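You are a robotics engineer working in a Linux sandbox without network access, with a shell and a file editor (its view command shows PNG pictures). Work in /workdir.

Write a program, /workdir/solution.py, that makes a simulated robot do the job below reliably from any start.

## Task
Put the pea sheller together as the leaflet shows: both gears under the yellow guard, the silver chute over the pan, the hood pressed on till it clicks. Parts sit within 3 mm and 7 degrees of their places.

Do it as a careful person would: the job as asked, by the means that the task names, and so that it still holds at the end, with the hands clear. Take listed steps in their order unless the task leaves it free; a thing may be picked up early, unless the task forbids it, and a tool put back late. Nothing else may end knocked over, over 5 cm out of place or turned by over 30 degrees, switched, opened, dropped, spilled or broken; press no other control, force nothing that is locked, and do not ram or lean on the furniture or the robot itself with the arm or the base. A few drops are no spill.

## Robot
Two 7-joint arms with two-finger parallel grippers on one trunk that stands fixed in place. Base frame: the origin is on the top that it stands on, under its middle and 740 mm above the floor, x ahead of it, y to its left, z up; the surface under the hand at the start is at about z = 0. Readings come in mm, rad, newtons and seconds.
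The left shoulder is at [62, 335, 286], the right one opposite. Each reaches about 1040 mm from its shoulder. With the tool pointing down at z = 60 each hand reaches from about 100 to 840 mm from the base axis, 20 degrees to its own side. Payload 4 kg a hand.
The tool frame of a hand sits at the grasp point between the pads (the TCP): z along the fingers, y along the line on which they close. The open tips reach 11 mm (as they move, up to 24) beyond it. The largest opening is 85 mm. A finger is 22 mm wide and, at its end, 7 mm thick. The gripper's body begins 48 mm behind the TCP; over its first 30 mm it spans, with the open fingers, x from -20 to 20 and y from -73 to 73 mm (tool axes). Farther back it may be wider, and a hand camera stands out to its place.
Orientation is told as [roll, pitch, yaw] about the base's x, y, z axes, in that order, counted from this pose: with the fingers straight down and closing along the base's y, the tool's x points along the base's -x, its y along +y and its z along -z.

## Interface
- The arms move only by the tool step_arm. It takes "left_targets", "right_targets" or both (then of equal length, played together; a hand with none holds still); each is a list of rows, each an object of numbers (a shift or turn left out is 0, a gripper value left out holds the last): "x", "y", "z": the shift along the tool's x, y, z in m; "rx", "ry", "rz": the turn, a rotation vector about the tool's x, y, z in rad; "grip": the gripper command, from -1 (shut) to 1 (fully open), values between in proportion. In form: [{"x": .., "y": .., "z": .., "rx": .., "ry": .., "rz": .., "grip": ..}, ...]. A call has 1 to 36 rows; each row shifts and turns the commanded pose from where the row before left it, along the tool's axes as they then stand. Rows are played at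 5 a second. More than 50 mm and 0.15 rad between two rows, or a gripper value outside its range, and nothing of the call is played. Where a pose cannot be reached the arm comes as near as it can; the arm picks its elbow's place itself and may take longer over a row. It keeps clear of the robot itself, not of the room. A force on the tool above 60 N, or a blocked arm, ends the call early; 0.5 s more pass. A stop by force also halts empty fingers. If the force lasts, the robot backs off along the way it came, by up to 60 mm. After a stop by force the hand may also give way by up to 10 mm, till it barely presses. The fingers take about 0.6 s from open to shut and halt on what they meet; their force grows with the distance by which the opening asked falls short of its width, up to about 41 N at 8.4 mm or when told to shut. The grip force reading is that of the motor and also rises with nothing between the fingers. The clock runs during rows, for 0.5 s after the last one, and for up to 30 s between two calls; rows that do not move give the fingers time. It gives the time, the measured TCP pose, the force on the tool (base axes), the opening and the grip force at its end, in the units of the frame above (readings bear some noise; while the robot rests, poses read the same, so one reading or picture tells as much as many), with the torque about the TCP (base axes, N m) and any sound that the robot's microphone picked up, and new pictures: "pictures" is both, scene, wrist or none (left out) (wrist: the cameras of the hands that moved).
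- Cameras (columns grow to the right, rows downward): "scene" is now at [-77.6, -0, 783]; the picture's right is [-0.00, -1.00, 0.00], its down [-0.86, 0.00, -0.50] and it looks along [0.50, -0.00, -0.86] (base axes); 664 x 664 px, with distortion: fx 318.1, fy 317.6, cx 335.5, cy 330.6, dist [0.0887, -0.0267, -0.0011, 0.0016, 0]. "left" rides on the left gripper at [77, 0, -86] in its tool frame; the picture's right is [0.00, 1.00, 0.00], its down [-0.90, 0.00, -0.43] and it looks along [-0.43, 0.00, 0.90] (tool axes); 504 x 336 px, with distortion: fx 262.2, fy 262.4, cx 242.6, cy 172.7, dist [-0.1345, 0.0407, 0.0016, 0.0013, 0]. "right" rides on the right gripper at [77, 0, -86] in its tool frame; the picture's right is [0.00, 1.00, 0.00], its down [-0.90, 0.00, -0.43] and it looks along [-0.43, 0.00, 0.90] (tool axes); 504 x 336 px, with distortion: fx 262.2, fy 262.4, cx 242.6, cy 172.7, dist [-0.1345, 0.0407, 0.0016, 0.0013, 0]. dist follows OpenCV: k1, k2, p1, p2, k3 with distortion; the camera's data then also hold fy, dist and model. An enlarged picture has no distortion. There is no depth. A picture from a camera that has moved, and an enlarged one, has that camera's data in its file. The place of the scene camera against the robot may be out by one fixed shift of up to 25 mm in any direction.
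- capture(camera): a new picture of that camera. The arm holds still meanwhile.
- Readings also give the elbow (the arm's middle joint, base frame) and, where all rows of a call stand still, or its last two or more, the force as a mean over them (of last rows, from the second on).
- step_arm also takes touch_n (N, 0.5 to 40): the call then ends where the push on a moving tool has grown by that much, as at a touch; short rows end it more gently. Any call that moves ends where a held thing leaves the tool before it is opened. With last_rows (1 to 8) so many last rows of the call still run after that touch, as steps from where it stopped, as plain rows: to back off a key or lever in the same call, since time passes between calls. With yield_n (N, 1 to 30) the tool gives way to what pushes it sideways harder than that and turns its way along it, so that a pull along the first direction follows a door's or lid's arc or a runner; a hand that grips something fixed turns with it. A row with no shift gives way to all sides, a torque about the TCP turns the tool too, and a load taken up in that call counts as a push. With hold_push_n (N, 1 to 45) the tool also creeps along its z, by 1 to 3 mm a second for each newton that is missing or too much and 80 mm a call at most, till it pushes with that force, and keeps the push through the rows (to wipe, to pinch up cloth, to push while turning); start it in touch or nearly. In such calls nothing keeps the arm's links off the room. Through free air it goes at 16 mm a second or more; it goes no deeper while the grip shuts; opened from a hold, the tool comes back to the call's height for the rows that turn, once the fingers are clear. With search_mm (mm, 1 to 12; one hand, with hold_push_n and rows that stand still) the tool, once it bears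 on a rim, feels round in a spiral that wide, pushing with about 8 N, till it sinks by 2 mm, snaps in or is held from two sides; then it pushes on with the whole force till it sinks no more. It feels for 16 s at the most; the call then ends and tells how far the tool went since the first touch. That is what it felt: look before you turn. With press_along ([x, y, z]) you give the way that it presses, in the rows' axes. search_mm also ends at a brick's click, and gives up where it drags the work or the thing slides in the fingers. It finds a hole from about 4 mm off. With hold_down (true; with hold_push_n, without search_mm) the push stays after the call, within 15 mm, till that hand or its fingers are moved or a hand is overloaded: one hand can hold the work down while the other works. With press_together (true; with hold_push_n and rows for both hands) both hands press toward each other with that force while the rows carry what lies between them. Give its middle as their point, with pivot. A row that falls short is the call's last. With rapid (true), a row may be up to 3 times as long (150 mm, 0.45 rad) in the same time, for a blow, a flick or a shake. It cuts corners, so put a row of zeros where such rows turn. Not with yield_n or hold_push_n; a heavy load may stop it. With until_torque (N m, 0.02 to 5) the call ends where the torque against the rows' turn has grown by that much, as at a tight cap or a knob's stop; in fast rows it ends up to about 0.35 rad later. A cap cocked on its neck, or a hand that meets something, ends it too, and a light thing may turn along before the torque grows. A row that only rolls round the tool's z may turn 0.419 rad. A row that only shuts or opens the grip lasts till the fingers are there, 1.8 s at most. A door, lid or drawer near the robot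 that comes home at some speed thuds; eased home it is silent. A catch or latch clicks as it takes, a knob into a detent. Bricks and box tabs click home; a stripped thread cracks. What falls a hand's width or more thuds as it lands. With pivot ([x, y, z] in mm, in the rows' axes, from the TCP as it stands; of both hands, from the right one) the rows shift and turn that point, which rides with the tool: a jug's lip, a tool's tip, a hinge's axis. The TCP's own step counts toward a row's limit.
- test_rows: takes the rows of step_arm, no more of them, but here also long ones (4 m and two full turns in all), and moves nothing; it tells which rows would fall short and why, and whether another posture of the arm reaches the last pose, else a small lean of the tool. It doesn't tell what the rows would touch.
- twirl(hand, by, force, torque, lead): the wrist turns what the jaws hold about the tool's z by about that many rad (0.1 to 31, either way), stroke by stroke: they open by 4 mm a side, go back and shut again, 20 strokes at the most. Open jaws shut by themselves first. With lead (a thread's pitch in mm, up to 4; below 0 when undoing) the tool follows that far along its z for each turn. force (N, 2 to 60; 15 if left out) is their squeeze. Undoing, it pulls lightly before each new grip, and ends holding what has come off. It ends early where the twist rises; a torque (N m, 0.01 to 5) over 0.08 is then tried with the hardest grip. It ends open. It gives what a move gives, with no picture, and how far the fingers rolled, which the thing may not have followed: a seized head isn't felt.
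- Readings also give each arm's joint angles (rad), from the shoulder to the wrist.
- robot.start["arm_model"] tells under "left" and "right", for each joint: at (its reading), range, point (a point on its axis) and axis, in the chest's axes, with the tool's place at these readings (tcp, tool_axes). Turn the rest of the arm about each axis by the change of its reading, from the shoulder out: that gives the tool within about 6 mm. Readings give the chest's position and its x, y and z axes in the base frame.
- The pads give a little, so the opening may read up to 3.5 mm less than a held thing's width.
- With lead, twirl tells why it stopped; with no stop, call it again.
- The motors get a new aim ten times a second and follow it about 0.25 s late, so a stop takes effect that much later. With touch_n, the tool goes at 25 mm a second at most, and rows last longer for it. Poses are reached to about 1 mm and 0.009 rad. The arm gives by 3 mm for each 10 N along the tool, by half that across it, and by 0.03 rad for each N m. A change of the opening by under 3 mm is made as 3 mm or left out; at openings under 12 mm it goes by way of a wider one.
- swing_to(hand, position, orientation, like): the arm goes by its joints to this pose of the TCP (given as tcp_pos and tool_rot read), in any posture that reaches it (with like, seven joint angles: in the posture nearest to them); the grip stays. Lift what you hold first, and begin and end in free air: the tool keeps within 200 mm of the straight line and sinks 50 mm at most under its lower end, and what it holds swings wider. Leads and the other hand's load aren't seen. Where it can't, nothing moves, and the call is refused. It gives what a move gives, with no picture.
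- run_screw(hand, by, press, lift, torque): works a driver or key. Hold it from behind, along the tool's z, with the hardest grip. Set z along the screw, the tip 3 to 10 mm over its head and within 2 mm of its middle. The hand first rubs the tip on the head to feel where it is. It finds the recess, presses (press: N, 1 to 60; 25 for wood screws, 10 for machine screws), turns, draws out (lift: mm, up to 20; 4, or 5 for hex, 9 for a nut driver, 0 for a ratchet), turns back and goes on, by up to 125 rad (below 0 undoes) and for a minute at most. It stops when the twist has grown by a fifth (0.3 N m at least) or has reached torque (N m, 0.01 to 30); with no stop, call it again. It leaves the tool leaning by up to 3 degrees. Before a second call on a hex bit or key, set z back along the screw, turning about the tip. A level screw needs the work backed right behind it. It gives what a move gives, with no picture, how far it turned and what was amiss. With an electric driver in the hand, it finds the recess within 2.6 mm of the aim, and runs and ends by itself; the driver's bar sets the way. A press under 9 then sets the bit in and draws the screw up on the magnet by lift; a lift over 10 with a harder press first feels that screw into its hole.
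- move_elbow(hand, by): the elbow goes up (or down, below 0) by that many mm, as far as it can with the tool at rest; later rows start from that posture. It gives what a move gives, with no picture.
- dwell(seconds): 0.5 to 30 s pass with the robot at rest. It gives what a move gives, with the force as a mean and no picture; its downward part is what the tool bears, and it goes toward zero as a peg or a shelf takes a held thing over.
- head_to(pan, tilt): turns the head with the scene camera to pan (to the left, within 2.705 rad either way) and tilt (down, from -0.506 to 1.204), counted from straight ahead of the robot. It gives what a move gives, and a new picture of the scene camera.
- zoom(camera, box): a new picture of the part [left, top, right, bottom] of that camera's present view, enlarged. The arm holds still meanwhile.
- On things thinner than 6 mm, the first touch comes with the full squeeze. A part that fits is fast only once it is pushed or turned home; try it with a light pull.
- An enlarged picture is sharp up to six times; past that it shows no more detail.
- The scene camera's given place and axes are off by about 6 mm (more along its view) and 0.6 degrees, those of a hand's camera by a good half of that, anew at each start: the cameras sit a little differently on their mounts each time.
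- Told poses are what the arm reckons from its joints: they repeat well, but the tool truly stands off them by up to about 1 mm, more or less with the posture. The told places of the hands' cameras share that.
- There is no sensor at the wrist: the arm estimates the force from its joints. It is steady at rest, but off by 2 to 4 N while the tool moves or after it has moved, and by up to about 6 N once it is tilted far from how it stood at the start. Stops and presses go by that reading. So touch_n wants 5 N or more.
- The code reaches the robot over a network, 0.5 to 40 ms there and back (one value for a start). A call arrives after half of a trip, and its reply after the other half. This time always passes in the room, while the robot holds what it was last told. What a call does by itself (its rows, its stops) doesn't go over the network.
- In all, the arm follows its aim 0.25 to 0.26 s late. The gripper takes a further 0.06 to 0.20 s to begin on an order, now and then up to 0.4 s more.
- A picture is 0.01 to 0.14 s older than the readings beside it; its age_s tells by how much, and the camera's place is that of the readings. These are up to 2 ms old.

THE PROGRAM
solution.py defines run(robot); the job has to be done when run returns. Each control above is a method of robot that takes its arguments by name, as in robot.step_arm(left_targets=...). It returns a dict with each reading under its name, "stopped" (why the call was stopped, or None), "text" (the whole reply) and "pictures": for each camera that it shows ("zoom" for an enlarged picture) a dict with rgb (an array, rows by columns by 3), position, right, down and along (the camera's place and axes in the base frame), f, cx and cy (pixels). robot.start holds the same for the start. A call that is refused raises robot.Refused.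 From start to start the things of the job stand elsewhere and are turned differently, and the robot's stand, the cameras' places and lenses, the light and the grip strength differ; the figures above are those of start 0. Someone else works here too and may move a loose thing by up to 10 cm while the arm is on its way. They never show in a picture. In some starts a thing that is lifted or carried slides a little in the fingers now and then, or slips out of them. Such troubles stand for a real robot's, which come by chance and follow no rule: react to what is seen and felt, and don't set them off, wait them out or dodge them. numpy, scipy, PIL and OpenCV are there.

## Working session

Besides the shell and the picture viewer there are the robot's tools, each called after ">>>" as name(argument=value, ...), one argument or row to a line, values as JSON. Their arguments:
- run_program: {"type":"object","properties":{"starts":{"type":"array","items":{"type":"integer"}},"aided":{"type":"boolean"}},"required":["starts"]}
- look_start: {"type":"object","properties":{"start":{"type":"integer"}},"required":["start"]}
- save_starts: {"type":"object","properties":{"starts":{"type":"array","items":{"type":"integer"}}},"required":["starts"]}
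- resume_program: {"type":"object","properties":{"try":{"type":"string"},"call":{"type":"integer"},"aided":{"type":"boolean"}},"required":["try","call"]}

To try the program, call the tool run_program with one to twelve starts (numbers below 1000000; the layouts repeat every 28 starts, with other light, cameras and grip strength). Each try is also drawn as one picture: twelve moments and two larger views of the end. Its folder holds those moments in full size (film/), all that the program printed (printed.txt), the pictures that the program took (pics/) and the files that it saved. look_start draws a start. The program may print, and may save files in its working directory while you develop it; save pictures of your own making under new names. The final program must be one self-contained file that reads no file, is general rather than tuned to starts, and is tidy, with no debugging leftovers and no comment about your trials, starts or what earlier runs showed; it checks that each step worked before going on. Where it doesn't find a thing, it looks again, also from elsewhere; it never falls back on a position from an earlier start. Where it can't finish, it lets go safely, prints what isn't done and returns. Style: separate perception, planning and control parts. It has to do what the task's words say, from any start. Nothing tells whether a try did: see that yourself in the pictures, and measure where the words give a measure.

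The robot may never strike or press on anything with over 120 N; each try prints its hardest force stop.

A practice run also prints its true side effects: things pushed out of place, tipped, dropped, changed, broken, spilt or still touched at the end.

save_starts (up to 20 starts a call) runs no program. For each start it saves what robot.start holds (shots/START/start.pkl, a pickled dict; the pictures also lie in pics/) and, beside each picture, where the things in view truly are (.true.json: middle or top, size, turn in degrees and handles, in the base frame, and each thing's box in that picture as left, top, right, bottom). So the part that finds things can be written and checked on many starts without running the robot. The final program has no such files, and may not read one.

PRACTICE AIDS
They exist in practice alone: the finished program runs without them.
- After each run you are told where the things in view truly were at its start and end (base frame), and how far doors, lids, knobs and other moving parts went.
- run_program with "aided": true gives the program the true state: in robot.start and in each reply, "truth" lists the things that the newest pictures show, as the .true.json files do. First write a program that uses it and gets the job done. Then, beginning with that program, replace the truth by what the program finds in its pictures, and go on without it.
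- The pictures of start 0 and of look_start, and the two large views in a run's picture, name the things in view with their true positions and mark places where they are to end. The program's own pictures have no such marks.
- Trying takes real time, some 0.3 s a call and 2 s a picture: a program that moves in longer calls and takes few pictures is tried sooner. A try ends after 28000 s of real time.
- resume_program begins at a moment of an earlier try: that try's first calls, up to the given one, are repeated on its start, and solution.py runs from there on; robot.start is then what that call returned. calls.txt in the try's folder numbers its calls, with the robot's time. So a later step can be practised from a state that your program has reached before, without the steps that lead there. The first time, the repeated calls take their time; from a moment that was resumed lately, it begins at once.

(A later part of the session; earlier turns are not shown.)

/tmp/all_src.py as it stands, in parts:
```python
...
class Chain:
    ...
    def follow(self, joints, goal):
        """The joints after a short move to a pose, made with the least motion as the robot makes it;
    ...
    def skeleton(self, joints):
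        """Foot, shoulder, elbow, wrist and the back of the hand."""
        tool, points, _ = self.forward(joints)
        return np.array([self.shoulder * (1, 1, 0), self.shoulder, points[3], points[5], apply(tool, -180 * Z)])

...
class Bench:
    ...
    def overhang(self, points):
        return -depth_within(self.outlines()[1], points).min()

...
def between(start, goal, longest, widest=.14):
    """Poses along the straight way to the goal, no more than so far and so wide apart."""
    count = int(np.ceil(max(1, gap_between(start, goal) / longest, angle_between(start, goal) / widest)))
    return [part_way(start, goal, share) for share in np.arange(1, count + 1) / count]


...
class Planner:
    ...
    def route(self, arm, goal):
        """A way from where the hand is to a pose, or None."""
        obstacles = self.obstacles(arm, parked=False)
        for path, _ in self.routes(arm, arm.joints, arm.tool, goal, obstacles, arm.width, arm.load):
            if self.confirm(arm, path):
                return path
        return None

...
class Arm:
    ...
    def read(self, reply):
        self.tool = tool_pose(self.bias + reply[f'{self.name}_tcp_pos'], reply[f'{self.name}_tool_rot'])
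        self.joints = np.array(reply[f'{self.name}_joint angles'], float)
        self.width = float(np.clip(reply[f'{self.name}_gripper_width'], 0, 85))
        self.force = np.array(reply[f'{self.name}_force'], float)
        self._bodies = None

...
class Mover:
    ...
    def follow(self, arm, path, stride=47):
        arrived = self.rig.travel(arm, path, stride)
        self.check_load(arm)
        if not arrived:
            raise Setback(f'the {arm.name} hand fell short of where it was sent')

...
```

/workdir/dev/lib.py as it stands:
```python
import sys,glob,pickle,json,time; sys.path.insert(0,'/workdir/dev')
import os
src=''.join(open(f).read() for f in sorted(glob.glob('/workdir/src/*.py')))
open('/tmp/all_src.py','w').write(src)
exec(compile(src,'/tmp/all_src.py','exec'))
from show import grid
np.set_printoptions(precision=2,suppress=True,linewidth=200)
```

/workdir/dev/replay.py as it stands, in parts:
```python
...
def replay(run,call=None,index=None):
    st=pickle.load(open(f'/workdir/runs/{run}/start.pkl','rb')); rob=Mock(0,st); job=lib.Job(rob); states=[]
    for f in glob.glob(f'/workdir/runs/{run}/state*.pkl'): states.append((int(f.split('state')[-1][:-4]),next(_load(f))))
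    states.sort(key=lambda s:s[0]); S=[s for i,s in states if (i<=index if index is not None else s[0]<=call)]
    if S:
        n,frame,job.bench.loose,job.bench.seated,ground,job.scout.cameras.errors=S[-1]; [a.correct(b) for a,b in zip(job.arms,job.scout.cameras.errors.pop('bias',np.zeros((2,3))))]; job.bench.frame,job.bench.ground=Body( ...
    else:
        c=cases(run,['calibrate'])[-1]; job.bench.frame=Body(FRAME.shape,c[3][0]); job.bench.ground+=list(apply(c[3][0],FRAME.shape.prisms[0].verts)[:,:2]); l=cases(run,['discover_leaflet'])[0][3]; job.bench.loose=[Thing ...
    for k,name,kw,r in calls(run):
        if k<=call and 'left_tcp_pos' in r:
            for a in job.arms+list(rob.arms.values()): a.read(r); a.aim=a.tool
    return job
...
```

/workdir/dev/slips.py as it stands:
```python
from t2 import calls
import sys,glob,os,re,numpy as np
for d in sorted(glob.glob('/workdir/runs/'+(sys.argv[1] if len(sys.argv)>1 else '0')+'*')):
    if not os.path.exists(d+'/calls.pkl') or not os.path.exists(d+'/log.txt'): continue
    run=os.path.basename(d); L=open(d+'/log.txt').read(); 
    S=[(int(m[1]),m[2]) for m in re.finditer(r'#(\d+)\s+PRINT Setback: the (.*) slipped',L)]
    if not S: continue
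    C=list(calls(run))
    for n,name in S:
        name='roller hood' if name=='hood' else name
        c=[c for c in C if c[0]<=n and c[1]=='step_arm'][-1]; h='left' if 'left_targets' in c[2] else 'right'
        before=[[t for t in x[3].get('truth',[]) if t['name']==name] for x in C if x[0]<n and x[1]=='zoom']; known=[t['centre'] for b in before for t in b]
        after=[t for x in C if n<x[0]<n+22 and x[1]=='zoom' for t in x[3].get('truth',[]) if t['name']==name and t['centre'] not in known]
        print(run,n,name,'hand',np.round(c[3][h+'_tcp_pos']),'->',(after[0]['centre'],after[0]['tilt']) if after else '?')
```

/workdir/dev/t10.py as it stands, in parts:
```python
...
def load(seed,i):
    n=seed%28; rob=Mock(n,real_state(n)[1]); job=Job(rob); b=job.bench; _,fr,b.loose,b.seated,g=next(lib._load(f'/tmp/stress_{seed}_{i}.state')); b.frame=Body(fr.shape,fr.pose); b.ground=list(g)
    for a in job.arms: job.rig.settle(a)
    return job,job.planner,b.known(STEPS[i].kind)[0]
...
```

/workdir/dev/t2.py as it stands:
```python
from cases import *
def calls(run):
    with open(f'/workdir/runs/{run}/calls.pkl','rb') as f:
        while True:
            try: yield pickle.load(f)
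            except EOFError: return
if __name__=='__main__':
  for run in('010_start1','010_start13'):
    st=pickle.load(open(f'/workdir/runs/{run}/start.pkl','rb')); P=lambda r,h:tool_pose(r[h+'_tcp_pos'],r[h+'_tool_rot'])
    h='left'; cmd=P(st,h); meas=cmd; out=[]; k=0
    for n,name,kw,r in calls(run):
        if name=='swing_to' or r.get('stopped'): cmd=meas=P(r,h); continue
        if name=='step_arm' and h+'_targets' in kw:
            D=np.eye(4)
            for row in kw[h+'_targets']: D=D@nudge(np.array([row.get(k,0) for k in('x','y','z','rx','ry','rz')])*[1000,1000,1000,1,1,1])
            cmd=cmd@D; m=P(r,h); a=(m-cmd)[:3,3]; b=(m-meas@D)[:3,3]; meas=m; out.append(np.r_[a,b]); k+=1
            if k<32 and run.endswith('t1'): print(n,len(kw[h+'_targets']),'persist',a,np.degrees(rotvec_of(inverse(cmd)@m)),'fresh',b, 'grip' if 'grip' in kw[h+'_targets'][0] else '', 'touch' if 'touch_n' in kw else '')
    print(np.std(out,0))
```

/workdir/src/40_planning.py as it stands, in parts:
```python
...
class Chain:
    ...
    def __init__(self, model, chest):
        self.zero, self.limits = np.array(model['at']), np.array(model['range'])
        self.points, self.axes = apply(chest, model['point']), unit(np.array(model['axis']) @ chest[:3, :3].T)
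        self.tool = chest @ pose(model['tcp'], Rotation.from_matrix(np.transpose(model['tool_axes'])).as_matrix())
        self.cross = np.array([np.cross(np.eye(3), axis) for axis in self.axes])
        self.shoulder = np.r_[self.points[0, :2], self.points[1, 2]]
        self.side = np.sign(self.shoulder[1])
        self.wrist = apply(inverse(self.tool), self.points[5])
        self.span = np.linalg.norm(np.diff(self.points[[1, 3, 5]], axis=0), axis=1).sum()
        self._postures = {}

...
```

```bash
cd /workdir/dev && cat > t16.py <<'EOF'
from replay import *
for run,ns in (('017_start34',(93,96,98,112)),('017_start47',(125,128,130,148))):
    job=replay(run,call=ns[0]); a=job.arms[0]
    print(run,'shoulder',a.chain.shoulder,'limits',a.chain.limits.T)
    for n,name,kw,r in calls(run):
        if n in ns:
            q=np.array(r['left_joint angles']); print(n,q,'elbow',r['left_elbow'],'skel',a.chain.skeleton(q)[2:4].ravel(),'over',job.bench.overhang(a.chain.skeleton(q)[1:]))
    path=job.planner.route(a,a.home); j=a.joints
    way=[a.tool]+path
    for s,g in zip(way,way[1:]):
        for tool in between(s,g,47,.14):
            j=a.chain.follow(j,tool); print('  ',j,a.chain.skeleton(j)[2],round(job.bench.overhang(a.chain.skeleton(j)[1:])))
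EOF
python t16.py; grep -l "leant on" ../runs/*/log.txt
```

```text
017_start34 shoulder [ 60.  330.  285.7] limits [[-3.05 -2.2  -3.05  0.03 -3.05 -2.04 -3.05]
 [ 3.05  2.2   3.05  2.53  3.05  2.04  3.05]]
93 [ 0.23  1.05 -0.93  1.02  0.43  1.33  1.43] elbow [415.1, 255.1, 500.0] skel [414.89 255.04 499.18 578.87  -8.15 447.  ] over 2.6645352591003757e-15
96 [-0.32  0.36 -1.02  1.13  0.25  1.58  1.3 ] elbow [192.1, 382.0, 682.0] skel [191.77 382.24 681.99 439.65 203.91 757.03] over 61.44101963212319
98 [-0.42  0.29 -1.01  1.13  0.23  1.6   1.34] elbow [162.2, 385.0, 690.0] skel [162.11 384.63 690.33 423.85 233.33 776.85] over 60.23821213530027
112 [-0.52  0.23 -0.98  1.11  0.21  1.64  1.39] elbow [133.0, 381.0, 697.0] skel [132.88 381.17 697.05 405.79 263.81 800.14] over 53.29214151715547
   [ 0.24  1.01 -0.95  0.95  0.41  1.42  1.43] [405.49 252.93 513.38] 0
   [ 0.26  0.98 -0.96  0.87  0.4   1.51  1.43] [396.51 248.07 524.85] 0
   [ 0.29  0.95 -0.96  0.76  0.39  1.62  1.43] [388.06 239.58 533.38] 0
   [ 0.34  0.94 -0.96  0.63  0.38  1.74  1.44] [380.18 225.78 538.22] 0
   [ 0.23  0.83 -0.97  0.79  0.36  1.67  1.38] [361.99 268.98 572.44] 0
   [ 0.12  0.74 -0.98  0.91  0.34  1.62  1.34] [337.52 304.33 601.09] 2
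   [ 0.02  0.64 -1.    1.    0.32  1.59  1.31] [308.6  333.41 625.3 ] 27
   [-0.08  0.56 -1.01  1.07  0.3   1.57  1.3 ] [276.44 356.64 645.69] 46
   [-0.19  0.47 -1.02  1.12  0.27  1.56  1.3 ] [242.23 374.   662.53] 59
   [-0.28  0.4  -1.02  1.13  0.26  1.58  1.31] [211.45 382.56 674.86] 64
   [-0.37  0.34 -1.02  1.13  0.24  1.6   1.32] [182.15 386.69 684.46] 65
   [-0.46  0.28 -1.01  1.13  0.23  1.62  1.35] [155.48 386.87 691.64] 62
   [-0.55  0.23 -0.99  1.11  0.22  1.64  1.38] [132.56 384.02 696.74] 56
   [-0.63  0.19 -0.97  1.08  0.21  1.67  1.41] [114.26 379.49 700.12] 49
   [-0.63  0.19 -0.97  1.08  0.21  1.67  1.41] [114.26 379.49 700.12] 49
017_start47 shoulder [ 59.87 330.12 285.8 ] limits [[-3.05 -2.2  -3.05  0.03 -3.05 -2.04 -3.05]
 [ 3.05  2.2   3.05  2.53  3.05  2.04  3.05]]
125 [ 0.53  1.25 -0.89  0.37  0.56  1.87  2.27] elbow [406.8, 134.2, 421.1] skel [406.84 134.09 421.19 617.09 -98.2  447.62] over 0.0
128 [-0.27  0.48 -1.02  1.28  0.26  1.43  1.63] elbow [242.0, 390.1, 661.0] skel [241.8  390.05 660.59 482.49 187.89 668.85] over 58.118284686669256
130 [-0.28  0.47 -1.02  1.29  0.25  1.43  1.62] elbow [237.1, 390.2, 662.9] skel [236.32 389.86 663.23 477.79 188.65 671.94] over 56.82211920698734
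148 [-0.31  0.41 -1.02  1.29  0.2   1.45  1.58] elbow [211.9, 388.1, 674.0] skel [212.01 388.45 673.88 457.65 193.06 692.57] over 50.52619469759992
   [ 0.53  1.26 -0.89  0.37  0.56  1.87  2.27] [407.06 134.32 420.96] 0
   [ 0.37  1.11 -0.92  0.69  0.51  1.72  2.1 ] [412.15 201.12 476.61] 0
   [ 0.24  0.99 -0.94  0.88  0.46  1.61  1.98] [401.34 253.21 519.54] 0
   [ 0.13  0.88 -0.96  1.02  0.42  1.53  1.88] [380.34 297.32 556.68] 0
   [ 0.01  0.78 -0.98  1.13  0.37  1.48  1.8 ] [351.63 334.58 589.14] 26
   [-0.08  0.67 -0.99  1.2   0.33  1.45  1.73] [316.84 360.32 617.78] 44
   [-0.18  0.57 -1.    1.25  0.29  1.43  1.68] [278.58 379.15 642.05] 55
   [-0.28  0.48 -1.01  1.28  0.25  1.43  1.63] [238.81 390.87 661.89] 58
   [-0.38  0.39 -1.01  1.28  0.2   1.45  1.6 ] [199.64 395.51 677.39] 55
   [-0.45  0.31 -0.99  1.26  0.18  1.49  1.56] [167.84 392.04 687.87] 45
   [-0.51  0.25 -0.96  1.21  0.17  1.54  1.52] [141.96 385.82 694.83] 34
   [-0.56  0.2  -0.93  1.15  0.17  1.6   1.48] [123.22 379.14 698.99] 23
   [-0.59  0.17 -0.9   1.08  0.19  1.66  1.43] [112.13 374.11 701.1 ] 23
   [-0.59  0.17 -0.9   1.08  0.19  1.66  1.43] [112.13 374.11 701.1 ] 23
../runs/017_start34/log.txt
../runs/017_start47/log.txt
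../runs/017_start57/log.txt
../runs/017_start61/log.txt
```

View /workdir/runs/017_start34/film/08_151s.png

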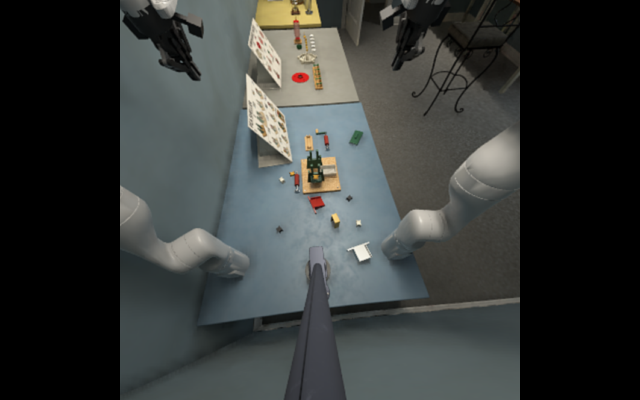

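```bash
cd /workdir/dev && cat > t17.py <<'EOF'
from replay import *
import os
for d in sorted(glob.glob('/workdir/runs/01[4-7]*')):
    run=os.path.basename(d)
    try: job=replay(run,index=0)
    except Exception as e: print(run,e); continue
    best={}
    for n,name,kw,r in calls(run):
        for a in job.arms:
            if a.name+'_joint angles' in r:
                b=a.chain.skeleton(np.array(r[a.name+'_joint angles']))[1:]
                y=(b[1:,1]*a.chain.side); k=y.argmax(); o=job.bench.overhang(b)
                if y[k]>best.get(a.name+'y',(0,))[0]: best[a.name+'y']=(round(y[k]),k,round(b[1+k,0]))
                if o>best.get(a.name+'o',(-1,))[0]: best[a.name+'o']=(round(o),n)
                best['minx']=min(best.get('minx',999),round(b[1:,0].min()))
    st=pickle.load(open(d+'/start.pkl','rb'))
    print(run,'start elbow',round(st['left_elbow'][1]),round(st['right_elbow'][1]),'sh',job.arms[0].chain.shoulder[:2].round(),{k:(tuple(int(x) for x in v) if k!='minx' else v) for k,v in best.items()},'LEANT' if 'leant on' in open(d+'/log.txt').read() else '')
EOF
python t17.py | cut -c1-200; grep -h "leant on" ../runs/017_start57/log.txt ../runs/017_start61/log.txt | cut -c1-150 | head -20
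```

```text
014_start10 start elbow 240 -494 sh [ 60. 330.] {'lefty': (335, 0, 102), 'lefto': (2, 170), 'minx': 59, 'righty': (494, 0, 204), 'righto': (0, 2)} 
014_start11 start elbow 325 -376 sh [ 60. 330.] {'lefty': (351, 0, 105), 'lefto': (9, 154), 'minx': 100, 'righty': (376, 0, 184), 'righto': (0, 2)} 
014_start12 start elbow 357 -371 sh [ 60. 330.] {'lefty': (350, 0, 105), 'lefto': (1, 216), 'minx': 38, 'righty': (371, 0, 184), 'righto': (0, 2)} 
014_start15 start elbow 342 -329 sh [ 60. 330.] {'lefty': (344, 0, 104), 'lefto': (0, 112), 'minx': 64, 'righty': (336, 0, 102)} 
014_start17 start elbow 325 -490 sh [ 60. 330.] {'lefty': (343, 0, 107), 'minx': 25, 'righty': (490, 0, 213), 'righto': (0, 2), 'lefto': (-1, 85)} 
014_start20 start elbow 252 -502 sh [ 60. 330.] {'lefty': (335, 0, 102), 'minx': 58, 'righty': (502, 0, 181), 'righto': (0, 2)} 
014_start22 start elbow 332 -478 sh [ 60. 330.] {'lefty': (355, 0, 106), 'lefto': (52, 333), 'minx': 100, 'righty': (479, 0, 223), 'righto': (0, 2)} 
014_start23 start elbow 313 -410 sh [ 60. 330.] {'lefty': (343, 0, 106), 'lefto': (22, 169), 'minx': 54, 'righty': (410, 0, 60), 'righto': (0, 2)} 
014_start4 start elbow 342 -470 sh [ 60. 330.] {'lefty': (342, 0, 104), 'lefto': (1, 65), 'minx': -11, 'righty': (471, 0, 232), 'righto': (1, 2)} 
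014_start6 start elbow 204 -342 sh [ 60. 330.] {'lefty': (363, 0, 108), 'lefto': (8, 96), 'minx': 65, 'righty': (519, 1, 352), 'righto': (0, 2)} 
014_start7 start elbow 316 -391 sh [ 60. 330.] {'lefty': (352, 0, 105), 'minx': 60, 'righty': (495, 1, 317)} 
014_start9 start elbow 334 -305 sh [ 60. 330.] {'lefty': (340, 0, 104), 'minx': 101, 'righty': (323, 0, 102)} 
015_start24 start elbow 364 -394 sh [ 60. 330.] {'lefty': (355, 0, 107), 'lefto': (9, 142), 'minx': 92, 'righty': (394, 0, 166), 'righto': (6, 4)} 
015_start26 start elbow 339 -320 sh [ 60. 330.] {'lefty': (344, 0, 104), 'lefto': (37, 279), 'minx': 22, 'righty': (344, 0, 104), 'righto': (1, 274)} 
015_start27 start elbow 330 -348 sh [ 60. 330.] {'lefty': (342, 0, 102), 'lefto': (11, 333), 'minx': 26, 'righty': (348, 0, 167), 'righto': (34, 244)} 
015_start60 start elbow 318 -411 sh [ 60. 330.] {'lefty': (334, 0, 101), 'lefto': (2, 5), 'minx': 98, 'righty': (411, 0, 183), 'righto': (9, 4)} 
015_start62 start elbow 185 -387 sh [ 60. 330.] {'lefty': (365, 0, 108), 'lefto': (34, 112), 'minx': 51, 'righty': (598, 1, 454), 'righto': (4, 375)} 
015_start63 start elbow 297 -434 sh [ 60. 330.] {'lefty': (445, 0, 270), 'lefto': (123, 233), 'minx': 42, 'righty': (505, 2, 467), 'righto': (15, 270)} 
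015_start65 start elbow 331 -321 sh [ 60. 330.] {'lefty': (352, 0, 455), 'lefto': (65, 292), 'minx': 100, 'righty': (344, 0, 103), 'righto': (13, 341)} 
015_start68 start elbow 338 -329 sh [ 60. 330.] {'lefty': (354, 0, 386), 'lefto': (54, 319), 'minx': 56, 'righty': (346, 1, 673), 'righto': (5, 101)} 
015_start71 start elbow 342 -369 sh [ 60. 330.] {'lefty': (363, 0, 106), 'lefto': (28, 158), 'minx': 58, 'righty': (369, 0, 143), 'righto': (4, 4)} 
015_start73 start elbow 295 -493 sh [ 60. 330.] {'lefty': (363, 0, 286), 'lefto': (53, 273), 'minx': 56, 'righty': (493, 0, 159), 'righto': (0, 314)} 
015_start76 start elbow 301 -248 sh [ 60. 330.] {'lefty': (348, 0, 104), 'lefto': (7, 201), 'minx': 22, 'righty': (495, 1, 228), 'righto': (24, 44)} 
015_start78 start elbow 297 -405 sh [ 60. 330.] {'lefty': (330, 0, 103), 'lefto': (1, 82), 'minx': 100, 'righty': (405, 0, 182), 'righto': (9, 4)} 
016_start27 start elbow 330 -348 sh [ 60. 330.] {'lefty': (342, 0, 104), 'lefto': (11, 301), 'minx': 48, 'righty': (348, 0, 167), 'righto': (12, 245)} 
016_start28 start elbow 288 -447 sh [ 60. 330.] {'lefty': (333, 0, 433), 'lefto': (50, 311), 'minx': 83, 'righty': (447, 0, 197), 'righto': (9, 4)} 
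016_start30 start elbow 351 -358 sh [ 60. 330.] {'lefty': (356, 0, 104), 'lefto': (35, 306), 'minx': 12, 'righty': (370, 0, 110), 'righto': (27, 75)} 
016_start31 start elbow 347 -344 sh [ 60. 330.] {'lefty': (356, 0, 107), 'lefto': (20, 137), 'minx': 101, 'righty': (374, 0, 111), 'righto': (34, 186)} 
016_start33 start elbow 272 -498 sh [ 60. 330.] {'lefty': (347, 0, 103), 'lefto': (16, 325), 'minx': 98, 'righty': (498, 0, 212), 'righto': (44, 298)} 
016_start36 start elbow 293 -502 sh [ 60. 330.] {'lefty': (341, 0, 101), 'lefto': (10, 241), 'minx': 38, 'righty': (502, 0, 174), 'righto': (0, 308)} 
016_start41 start elbow 299 -509 sh [ 60. 330.] {'lefty': (363, 0, 368), 'lefto': (64, 274), 'minx': 23, 'righty': (509, 0, 142), 'righto': (59, 57)} 
016_start42 start elbow 361 -354 sh [ 60. 330.] {'lefty': (356, 0, 107), 'lefto': (14, 96), 'minx': 91, 'righty': (361, 0, 221), 'righto': (11, 22)} 
016_start53 start elbow 300 -342 sh [ 60. 330.] {'lefty': (335, 0, 103), 'lefto': (4, 376), 'minx': 48, 'righty': (357, 0, 106), 'righto': (22, 322)} 
016_start60 start elbow 318 -411 sh [ 60. 330.] {'lefty': (350, 0, 106), 'lefto': (19, 314), 'minx': 13, 'righty': (411, 0, 183), 'righto': (10, 4)} 
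016_start68 start elbow 338 -329 sh [ 60. 330.] {'lefty': (352, 0, 354), 'lefto': (46, 293), 'minx': 55, 'righty': (425, 0, 398), 'righto': (64, 187)} 
016_start78 start elbow 297 -405 sh [ 60. 330.] {'lefty': (328, 0, 103), 'lefto': (39, 225), 'minx': 10, 'righty': (405, 0, 182), 'righto': (8, 4)} 
017_start34 start elbow 182 -352 sh [ 60. 330.] {'lefty': (385, 0, 162), 'lefto': (61, 96), 'minx': 68, 'righty': (566, 1, 466), 'righto': (0, 2)} LEANT
017_start38 start elbow 298 -485 sh [ 60. 330.] {'lefty': (357, 0, 106), 'lefto': (26, 159), 'minx': 41, 'righty': (485, 0, 214), 'righto': (2, 4)} 
017_start39 start elbow 310 -427 sh [ 60. 330.] {'lefty': (348, 0, 105), 'lefto': (18, 143), 'minx': 99, 'righty': (427, 0, 222), 'righto': (6, 4)} 
017_start43 start elbow 308 -329 sh [ 60. 330.] {'lefty': (336, 0, 103), 'lefto': (5, 304), 'minx': 92, 'righty': (361, 0, 113), 'righto': (31, 506)} 
017_start45 start elbow 316 -420 sh [ 60. 330.] {'lefty': (366, 0, 400), 'lefto': (70, 825), 'minx': 55, 'righty': (420, 0, 148), 'righto': (1, 2)} 
017_start46 start elbow 330 -301 sh [ 60. 330.] {'lefty': (346, 0, 106), 'lefto': (30, 340), 'minx': 89, 'righty': (367, 0, 365), 'righto': (14, 306)} 
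017_start47 start elbow 355 -390 sh [ 60. 330.] {'lefty': (390, 0, 242), 'lefto': (58, 128), 'minx': 99, 'righty': (390, 0, 170), 'righto': (8, 4)} LEANT
017_start50 start elbow 317 -397 sh [ 60. 330.] {'lefty': (376, 0, 335), 'lefto': (72, 218), 'minx': 34, 'righty': (397, 0, 149), 'righto': (30, 1077)} 
017_start54 start elbow 335 -416 sh [ 60. 330.] {'lefty': (343, 0, 104), 'lefto': (14, 248), 'minx': 46, 'righty': (416, 0, 178), 'righto': (43, 364)} 
017_start55 start elbow 332 -361 sh [ 60. 330.] {'lefty': (338, 0, 102), 'lefto': (7, 98), 'minx': 55, 'righty': (361, 0, 187), 'righto': (11, 10)} 
017_start57 start elbow 306 -511 sh [ 60. 330.] {'lefty': (379, 0, 112), 'lefto': (49, 278), 'minx': -30, 'righty': (651, 2, 718), 'righto': (335, 307)} LEANT
017_start61 start elbow 313 -420 sh [ 60. 330.] {'lefty': (383, 0, 184), 'lefto': (62, 125), 'minx': 99, 'righty': (420, 0, 234), 'righto': (9, 4)} LEANT
 464.9 #278    EXTRA {'the left upper arm leant on something, up to 35 N': '', 'stops so far': 1, 'stopped in row 23 (left hand)': 'the arm was blocke
 470.1 #284    EXTRA {'the left upper arm leant on something, up to 28 N': '', 'stops so far': 1}
 203.0 #125    EXTRA {'the left upper arm leant on something, up to 36 N': '', 'stops so far': 1, 'stopped in row 11 (left hand)': 'the arm was blocke
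 203.8 #127    EXTRA {'the left upper arm leant on something, up to 21 N': '', 'stops so far': 2, 'stopped in row 2 (left hand)': 'the arm was blocked
 205.3 #129    EXTRA {'the left upper arm leant on something, up to 6 N': '', 'stops so far': 2}
```

```bash
cd /workdir/dev && python slips.py 0 2>&1 | grep -v "^017" | cut -c1-150; python sum.py 017 | cut -c1-900 | grep -E '^(45|46|50|54|57|61)'
```

```text
010_start13 125 bronze bearing hand [ 48. -98. 163.] -> ([49.0, -99.0, 7.0], 0)
010_start13 180 nylon bearing hand [312.  18. 211.] -> ([198.0, 71.0, 13.0], 0)
011_start13 208 hull chute hand [445. 156.  53.] -> ([441.0, 158.0, 18.0], 0)
011_start21 315 roller hood hand [946.  77. 217.] -> ([988.0, 63.0, 16.0], 0)
014_start12 52 pea pan hand [ 577. -276.  207.] -> ([588.0, -289.0, 17.0], 0)
014_start20 112 crank roller hand [  78. -115.   54.] -> ?
014_start22 84 bronze bearing hand [309.  49.  52.] -> ([309.0, 47.0, 7.0], 0)
014_start22 137 crank roller hand [ 739. -153.  165.] -> ([748.0, -134.0, 11.0], 86)
014_start22 303 gear guard hand [296. -39. 249.] -> ([266.0, -136.0, 12.0], 90)
015_start26 117 crank roller hand [748. -36. 136.] -> ([802.0, -59.0, 11.0], 86)
015_start26 336 roller hood hand [ 661. -172.  196.] -> ([664.0, -167.0, 16.0], 0)
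015_start27 252 feed chute hand [335. 119. 208.] -> ([236.0, 196.0, 29.0], 112)
015_start60 69 bronze bearing hand [ 326. -147.  200.] -> ([330.0, -132.0, 10.0], 90)
015_start62 50 pea pan hand [ 497. -290.   59.] -> ([498.0, -289.0, 17.0], 0)
015_start62 281 gear guard hand [296. -68. 245.] -> ([95.0, 20.0, 21.0], 90)
015_start68 68 bronze bearing hand [489. -92. 199.] -> ([672.0, -345.0, 7.0], 0)
015_start68 228 pressure block hand [534. 145.  58.] -> ([533.0, 145.0, 10.0], 0)
015_start71 52 pea pan hand [ 687. -196.  187.] -> ([690.0, -195.0, 17.0], 0)
015_start71 86 bronze bearing hand [436. -33. 199.] -> ([392.0, -41.0, 25.0], 0)
015_start71 156 bronze bearing hand [317. -40.  53.] -> ([314.0, -37.0, 7.0], 0)
015_start71 295 plain roller hand [672. 100. 200.] -> ([689.0, 106.0, 13.0], 21)
015_start73 69 bronze bearing hand [462. 116. 199.] -> ([465.0, 118.0, 7.0], 0)
015_start78 71 bronze bearing hand [310.  49. 197.] -> ([324.0, 100.0, 10.0], 90)
016_start28 88 bronze bearing hand [ 220. -317.  200.] -> ([268.0, -362.0, 7.0], 0)
016_start28 268 feed chute hand [309. 132. 208.] -> ([317.0, 148.0, 23.0], 0)
016_start30 70 bronze bearing hand [393. -29. 198.] -> ([194.0, -75.0, 7.0], 0)
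016_start30 260 feed chute hand [150. -26. 199.] -> ([130.0, -33.0, 23.0], 0)
016_start31 87 bronze bearing hand [537. -30. 199.] -> ([494.0, -6.0, 33.0], 90)
016_start42 107 crank roller hand [ 805. -215.  202.] -> ([792.0, -222.0, 11.0], 86)
016_start42 322 roller hood hand [860.  29. 198.] -> ([862.0, 26.0, 16.0], 0)
016_start42 339 roller hood hand [574. -11. 215.] -> ([622.0, 12.0, 41.0], 81)
016_start53 87 bronze bearing hand [358.  91. 199.] -> ([330.0, 74.0, 10.0], 90)
45: pea:l33p2 probe@56 bro:l0 [bronze bearing slipped out of fingers.]@68 bro:r0 [fingers did not close on bronze bearing.]@84 bro:l0x2 cra:r33* cra:r5 [crank roller slipped out of fingers.]@152 cra:l5 nyl:l0 nyl:r0 pla:r0 pre:r0 [PROVOKED pressu [-46.   0. 205.]]@242 [pressure block slipped out of fingers.]@243 face@243x2 pre:l4 [fingers did not close on pressure block.]@268 face@274 lookx10 pre:r0 [right hand fell short of where it was sent.]@370x2 face@387 lookx10 pre:l0 <thud> [PROVOKED pressu [-45.  16. 205.]]@482 [pressure block slipped out of fingers.]@483 face@483x2 lookx4 inspect@532 face@532 [pressure block is not where it was seen.]@536 face@543 lookx4 inspect@582 face@582 [pressure block is not where it was seen.]@586 face@594 lookx2 [pressure block is not where it was seen.]@621 face@627 lookx10 pre:l0 [PROVOKED pressu [-46.  11. 205.]]@724 [pressure block slipped out of fin
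46: pea:r0 bro:l0x2 cra:r12 [fingers did not close on crank roller.]@105 cra:r5 nyl:l0 nyl:l11 pla:r44* pla:r0 pre:l0 pre:r0 hul:r0 fee:l0 probe@269 gea:r0 <thud> [PROVOKED gear g [-84.  12. 246.]]@284 [gear guard slipped out of fingers.]@285 face@285x2 gea:r44* gea:r0 hoo:l22s0.4 P15 <snap> P25 DONE cpu 95 sim566.9
50: pea:r0 bro:l0 bro:r0 cra:r12 nyl:l0 nyl:r0 pla:r0 <thud> [PROVOKED plain  [ 43. -80. 201.]]@162 [plain roller slipped out of fingers.]@163 face@163 <thud> face@173 lookx10 [no plain roller is to be found.]@252 face@258 lookx10 [no plain roller is to be found.]@334 face@340 lookx10 [no plain roller is to be found.]@419 face@425 way_out@428 way_back@429 lookx10 [no plain roller is to be found.]@501 face@507 lookx10 [no plain roller is to be found.]@582 face@589 lookx10 [no plain roller is to be found.]@668 face@674 lookx10 [no plain roller is to be found.]@753 way_out@754 face@760 lookx10 [no plain roller is to be found.]@839 face@845 look way_out@862 lookx9 [no plain roller is to be found.]@926 way_out@927 face@933 lookx10 [no plain roller is to be found.]@1012 face@1018 lookx10 [no plain roller is to be found.]@1093 STOPPED cpu 341 sim1256.6
54: pea:r0 bro:r0x2 cra:r22* cra:l5 nyl:l0 <thud> [PROVOKED nylon  [-82.  79. 211.]]@142 [nylon bearing slipped out of fingers.]@143 face@143 pea:r6 nyl:l0x2 <thud> [PROVOKED nylon  [-39.  33. 211.]]@206 [nylon bearing slipped out of fingers.]@207 face@207x2 nyl:l22* nyl:l11* nyl:l0 pla:r44* pla:l0 pre:r0 <thud> [PROVOKED pressu [-46.   0. 206.]]@323 [pressure block slipped out of fingers.]@324 face@324 pre:r0 [PROVOKED pressu [-46.   0. 206.]]@345 [pressure block slipped out of fingers.]@346 face@346 pre:r0 pre:l0 hul:l0 fee:r0 gea:r0 hoo:r0 P15 P25 P35 P45 <snap> <pop> DONE cpu 526 sim845.9
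57: pea:l0 bro:r0x2 cra:r5 nyl:r0x2 <thud> [PROVOKED nylon  [ 46.   0. 200.]]@140 [nylon bearing slipped out of fingers.]@141 face@141x2 nyl:r44* nyl:r0 <thud> [PROVOKED nylon  [ 48.  17. 211.]]@187 [nylon bearing slipped out of fingers.]@188 face@188x2 nyl:l33*p1 nyl:r0 pla:r11 pre:l0 [PROVOKED pressu [-46.  -0. 194.]]@272 [pressure block slipped out of fingers.]@273 face@273 { the arm was blocked (upper arm on something outsi}@278 [left hand fell short of where it was sent.]@278 pre:l0 <thud> [PROVOKED pressu [-68. -68. 205.]]@293 [pressure block slipped out of fingers.]@294 face@294 way_out@298 [pressure block is not where it was seen.]@308 face@314 look pre:l22*p1 pre:l33*p1 pre:r0 hul:r0 probe@393x3 fee:l11 gea:r0 hoo:r33p1 P15 P25 <snap> P35 DONE cpu 161 sim821.1
61: pea:r0 bro:r0 bro:l0 <thud> [PROVOKED bronze [ 20.  25. 199.]]@88 [bronze bearing slipped out of fingers.]@89 face@89x2 bro:l33* [PROVOKED bronze [ 36.  69. 115.]]@118 [bronze bearing slipped out of fingers.]@119 face@119 { the arm was blocked; the commanded pose is now th}@125 [left hand fell short of where it was sent.]@125 { the arm was blocked; the commanded pose is now th}@127 [left hand fell short of where it was sent.]@127 face@134 bro:r11 cra:r22* cra:r5 [PROVOKED crank  [ -0.  -0. 181.]]@192 [crank roller slipped out of fingers.]@193 face@193x2 look inspect@219 face@219 [crank roller is not where it was seen.]@222 face@228 look inspect@243 face@243 [crank roller is not where it was seen.]@246 face@252 lookx6 way_out@302 way_back@303 lookx4 [no crank roller is to be found.]@332 face@338 lookx5 way_out@382 lookx4 way_out@413 way_back@414 look [no crank roller is to be found.]@
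```

```bash
cd /workdir/dev && cat cases.py; for r in 43 45 54 55 61; do echo == $r; grep -E "locate_seated" ../runs/017_start$r/log.txt | grep -E "$( [ $r = 55 ] && echo guard || ([ $r = 61 ] && echo crank || echo pressure))" | head -7 | cut -c1-200; done; echo; grep -E "locate_(seated|lying|near) (bronze)" ../runs/017_start34/log.txt | tail -4 | cut -c1-200;  grep -E "locate_(seated|lying|near) (nylon)" ../runs/017_start39/log.txt | head -8 | cut -c1-200
```

```text
import lib
from lib import *
lib.RESUME=lib.LAST=None
exec(open('/workdir/dev/debug.py').read().split('class _Spy')[0],lib.__dict__)
_load=lib._load
def cases(run,name=None): return [c for c in _load(f'/workdir/runs/{run}/cases.pkl') if name is None or c[0] in name]
def draw(v,items,s=1,hiders=False,size=None):
    if size: s=size/v.rgb.shape[1]
    im=cv2.resize((255*(v.rgb/255.)**.75).astype(np.uint8),None,fx=s,fy=s,interpolation=cv2.INTER_CUBIC if s>=1 else cv2.INTER_AREA)
    if hiders: items=[(b.shape,b.pose,'',(0,255,255)) for b in v.hiders]+list(items)
    for sh,T,lab,*col in items:
        if T is None: continue
        p,_=sh.edges_seen(apply(inverse(T),v.eye),900); p=apply(T,p); p=p[apply(inverse(v.camera),p)[:,2]>5]
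        if not col and len(p): p=p[v.shows(p)]
        for u in (v.pixels(p)+.5)*s-.5:
            if np.abs(u).max()<9000: cv2.circle(im,(int(u[0]*16),int(u[1]*16)),8,col[0] if col else (255,0,255),-1,cv2.LINE_AA,4)
        if lab: cv2.putText(im,lab,(4,16),0,.5,(255,255,0),1,cv2.LINE_AA)
    return im
def show(c,run='',**k):
    name,n,a,r,t=c; lab=f'{run[4:]} #{n} {name[-6:]} '
    if name in('overview','all_round'): return [draw(a[0],[],**k)]
    if name=='discover_leaflet': return [draw(a[0],[(LEAFLET.shape,r,lab)],**k)]
    if name=='calibrate': return [draw(View(v.rgb,v.f,v.middle,v.camera@r[1],v.hiders),[(FRAME.shape,r[0],lab)],**k) for v in a[0]]
    return [draw(a[0],[(getattr(a[1],'shape',a[1]),r.pose,lab+f'{r.score:.2f}')],**k)]
if __name__=='__main__':
    ims=[]
    for spec in sys.argv[2:]:
        run,_,cond=spec.partition(':'); run=os.path.basename(glob.glob(f'/workdir/runs/{run}')[-1])
        for c in cases(run):
            name,n=c[:2]; kind=getattr(c[2][1],'name','') if len(c[2])>1 else ''; score=getattr(c[3],'score',1)
            if not cond or eval(cond): ims+=show(c,run,**eval(f'dict({sys.argv[1]})'))
    grid(ims,min(len(ims),max(1,1560//ims[0].shape[1])),1,gamma=1)
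== 43
 453.8 #302    locate_seated pressure block 0.43 shown 0.78 at [444.07 -30.81 137.25] err [  63.07 -142.81  122.25] yaw 17.8 tilt 2.7/90 off [ 0.34 -0.2   0.16]
 508.2 #334    locate_seated pressure block 0.47 shown 0.79 at [444.14 -31.3  137.05] err [  0.14  -0.3  -10.95] yaw 3.0 tilt 3.5/147 off [ 0.4  -0.7  -0.03]
== 45
 404.1 #256    locate_seated pressure block 0.65 shown 0.98 at [445.82 -31.82 181.79] err [ 1.82 -0.82 33.79] yaw 2.4 tilt 4.0/37 off [ 1.63 -2.3  44.75]
 436.1 #277    locate_seated pressure block 0.59 shown 0.98 at [445.66 -32.24 180.7 ] err [ 1.66 -1.24 32.7 ] yaw 0.7 tilt 2.0/37 off [ 1.48 -2.72 43.65]
 624.9 #390    locate_seated pressure block 0.63 shown 1.00 at [445.85 -31.48 191.4 ] err [ 1.85 -0.48 43.4 ] yaw 0.8 tilt 3.6/37 off [ 1.67 -1.96 54.36]
 807.0 #496    locate_seated pressure block 0.45 shown 0.79 at [443.57 -29.99 137.02]  off [-0.62 -0.47 -0.02]
 914.9 #546    locate_seated pressure block 0.60 shown 1.00 at [444.22 -29.14 156.74]  off [ 0.03  0.38 19.7 ]
1030.5 #597    locate_seated pressure block 0.58 shown 1.00 at [444.29 -29.68 161.03]  off [ 0.1  -0.16 23.99]
1086.7 #630    locate_seated pressure block 0.61 shown 1.00 at [444.64 -29.44 160.5 ]  off [ 0.45  0.08 23.46]
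== 54
 666.2 #372    locate_seated pressure block 0.87 shown 0.83 at [443.26 -30.21 138.45] err [-0.74 -0.21 -1.55] yaw -0.5 tilt 0.2/180 off [-0.14 -0.27  1.71]
 691.7 #391    locate_seated pressure block 0.92 shown 0.76 at [535.38 -30.26 136.47] err [-0.62 -0.26 -0.53] yaw -0.2 tilt 0.2/0 off [-0.02  0.11 -0.25]
== 55
 426.5 #279    locate_seated gear guard 0.23 shown 0.83 at [418.57 -29.38 109.8 ] err [ -1.43  -4.38 -12.2 ] yaw 3.7 tilt 1.4/29 off [0.21 0.46 0.08]
 474.9 #301    locate_seated gear guard 0.40 shown 1.00 at [415.77 -31.64 118.44] err [-4.23 -6.64 -3.56] yaw 3.8 tilt 2.2/29 off [-2.59 -1.79  8.72]
 536.1 #335    locate_seated gear guard 0.41 shown 1.00 at [416.31 -31.89 118.08] err [-3.69 -6.89 -3.92] yaw 3.8 tilt 2.3/29 off [-2.05 -2.05  8.36]
 606.0 #363    locate_seated gear guard 0.25 shown 0.82 at [417.88 -29.38 109.26] err [ -2.12  -4.38 -12.74] yaw 3.9 tilt 1.3/29 off [-0.49  0.47 -0.45]
 692.2 #412    locate_seated gear guard 0.39 shown 1.00 at [416.64 -32.02 118.  ] err [-3.36 -7.02 -4.  ] yaw 4.0 tilt 2.4/29 off [-1.72 -2.17  8.28]
 723.1 #430    locate_seated gear guard 0.24 shown 0.83 at [418.18 -29.47 109.68] err [ -1.82  -4.47 -12.32] yaw 3.9 tilt 1.2/29 off [-0.19  0.38 -0.04]
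 805.5 #476    locate_seated gear guard 0.24 shown 0.83 at [418.74 -29.49 109.77] err [ -1.26  -4.49 -12.23] yaw 3.9 tilt 1.4/29 off [0.38 0.36 0.05]
== 61
 348.8 #207    locate_seated crank roller 0.58 shown 0.68 at [508.15 -32.37  91.4 ] err [ 3.15  1.63 13.4 ] yaw 2.8 tilt 0.1/3 off [ 1.68 -3.39 16.09]
 395.8 #231    locate_seated crank roller 0.57 shown 0.66 at [508.39 -32.68  91.42] err [ 3.39  1.32 13.42] yaw 2.6 tilt 0.1/3 off [ 1.88 -3.65 16.08]
 444.0 #255    locate_seated crank roller 0.58 shown 0.67 at [508.22 -32.68  91.43] err [ 3.22  1.32 13.43] yaw 2.6 tilt 0.1/3 off [ 1.71 -3.66 16.09]
 565.5 #341    locate_seated crank roller 0.55 shown 0.68 at [508.44 -32.79  87.3 ] err [3.44 1.21 9.3 ] yaw 2.5 tilt 0.1/3 off [ 1.9  -3.74 11.93]
 686.1 #430    locate_seated crank roller 0.55 shown 0.68 at [508.16 -32.58  87.27] err [3.16 1.42 9.27] yaw 2.4 tilt 0.1/3 off [ 1.59 -3.51 11.89]
 751.6 #468    locate_seated crank roller 0.58 shown 0.66 at [508.51 -32.47  91.29] err [ 3.51  1.53 13.29] yaw 2.9 tilt 0.1/3 off [ 2.01 -3.53 15.95]
 881.0 #558    locate_seated crank roller 0.55 shown 0.63 at [508.51 -32.44  95.53] err [ 3.51  1.56 17.53] yaw 3.0 tilt 0.3/3 off [ 1.86 -3.52 20.1 ]

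 122.3 #83     locate_near bronze bearing 0.92 shown 1.00 at [169.6  -44.04   7.  ] err [-0.4  -0.04  0.  ] yaw -0.2 tilt 0.0/0 moved 2.7
 161.9 #122    locate_seated bronze bearing 0.18 shown 0.81 at [442.81 -29.74  93.19] err [20.81 -0.74 10.19] yaw 6.5 tilt 2.3/33 off [-0.53  0.16  0.13]
 242.2 #161    locate_near bronze bearing 0.00 shown 0.00 at [498.67 -19.73  32.13] err [ 76.67   9.27 -50.87] yaw 30.2 tilt 90.0/33 moved 2.1
 242.2 #161    locate_lying bronze bearing 0.00 shown 0.00 at [499.46 -19.86  24.8 ] err [ 77.46   9.14 -58.2 ] yaw -76.6 tilt 0.0/33
 178.7 #121    locate_near nylon bearing 0.90 shown 1.00 at [137.1  -73.92  13.5 ] err [0.1  0.08 0.5 ] yaw -0.1 tilt 0.0/0 moved 2.3
 209.7 #141    locate_seated nylon bearing 0.30 shown 0.75 at [444.36 -29.99 113.22] err [-38.64  78.01  81.22] yaw 68.5 tilt 2.1/90 off [ 0.42 -0.19 -0.35]
 242.5 #151    locate_near nylon bearing 0.79 shown 0.86 at [ 482.67 -107.55   27.24] err [-0.33  0.45 -4.76] yaw 60.4 tilt 90.0/90 moved 4.0
 242.5 #151    locate_lying nylon bearing 0.79 shown 0.86 at [ 482.67 -107.55   27.24] err [-0.33  0.45 -4.76] yaw 60.3 tilt 90.0/90
 271.2 #163    locate_near nylon bearing 0.69 shown 0.82 at [ 482.64 -108.41   27.24] err [-0.36 -0.41 -4.76] yaw -85.5 tilt 90.0/90 moved 0.8
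 271.2 #163    locate_lying nylon bearing 0.69 shown 0.82 at [ 482.64 -108.41   27.24] err [-0.36 -0.41 -4.76] yaw -85.4 tilt 90.0/90
 298.5 #175    locate_near nylon bearing 0.76 shown 0.86 at [ 482.68 -108.05   27.24] err [-0.32 -0.05 -4.76] yaw 79.9 tilt 90.0/90 moved 0.1
 298.5 #175    locate_lying nylon bearing 0.76 shown 0.86 at [ 482.69 -108.02   27.24] err [-0.31 -0.02 -4.76] yaw 70.0 tilt 90.0/90
```

```bash
cd /workdir/dev && python cases.py size=390 '017_start43:n in (334,) and name=="locate_seated"' '017_start45:n in (256,546) and name=="locate_seated"' '017_start54:n in (372,) and name=="locate_seated"' '017_start55:n in (279,301) and name=="locate_seated"' '017_start61:n in (207,) and name=="locate_seated"' '017_start34:n in (122,) and name=="locate_seated"' '017_start39:n in (151,) and name=="locate_near"' '017_start55:n in (412,) and name=="locate_seated"' '017_start61:n in (341,) and name=="locate_seated"' '017_start43:n in (302,) and name=="locate_seated"'
```

```text
(no output)
```

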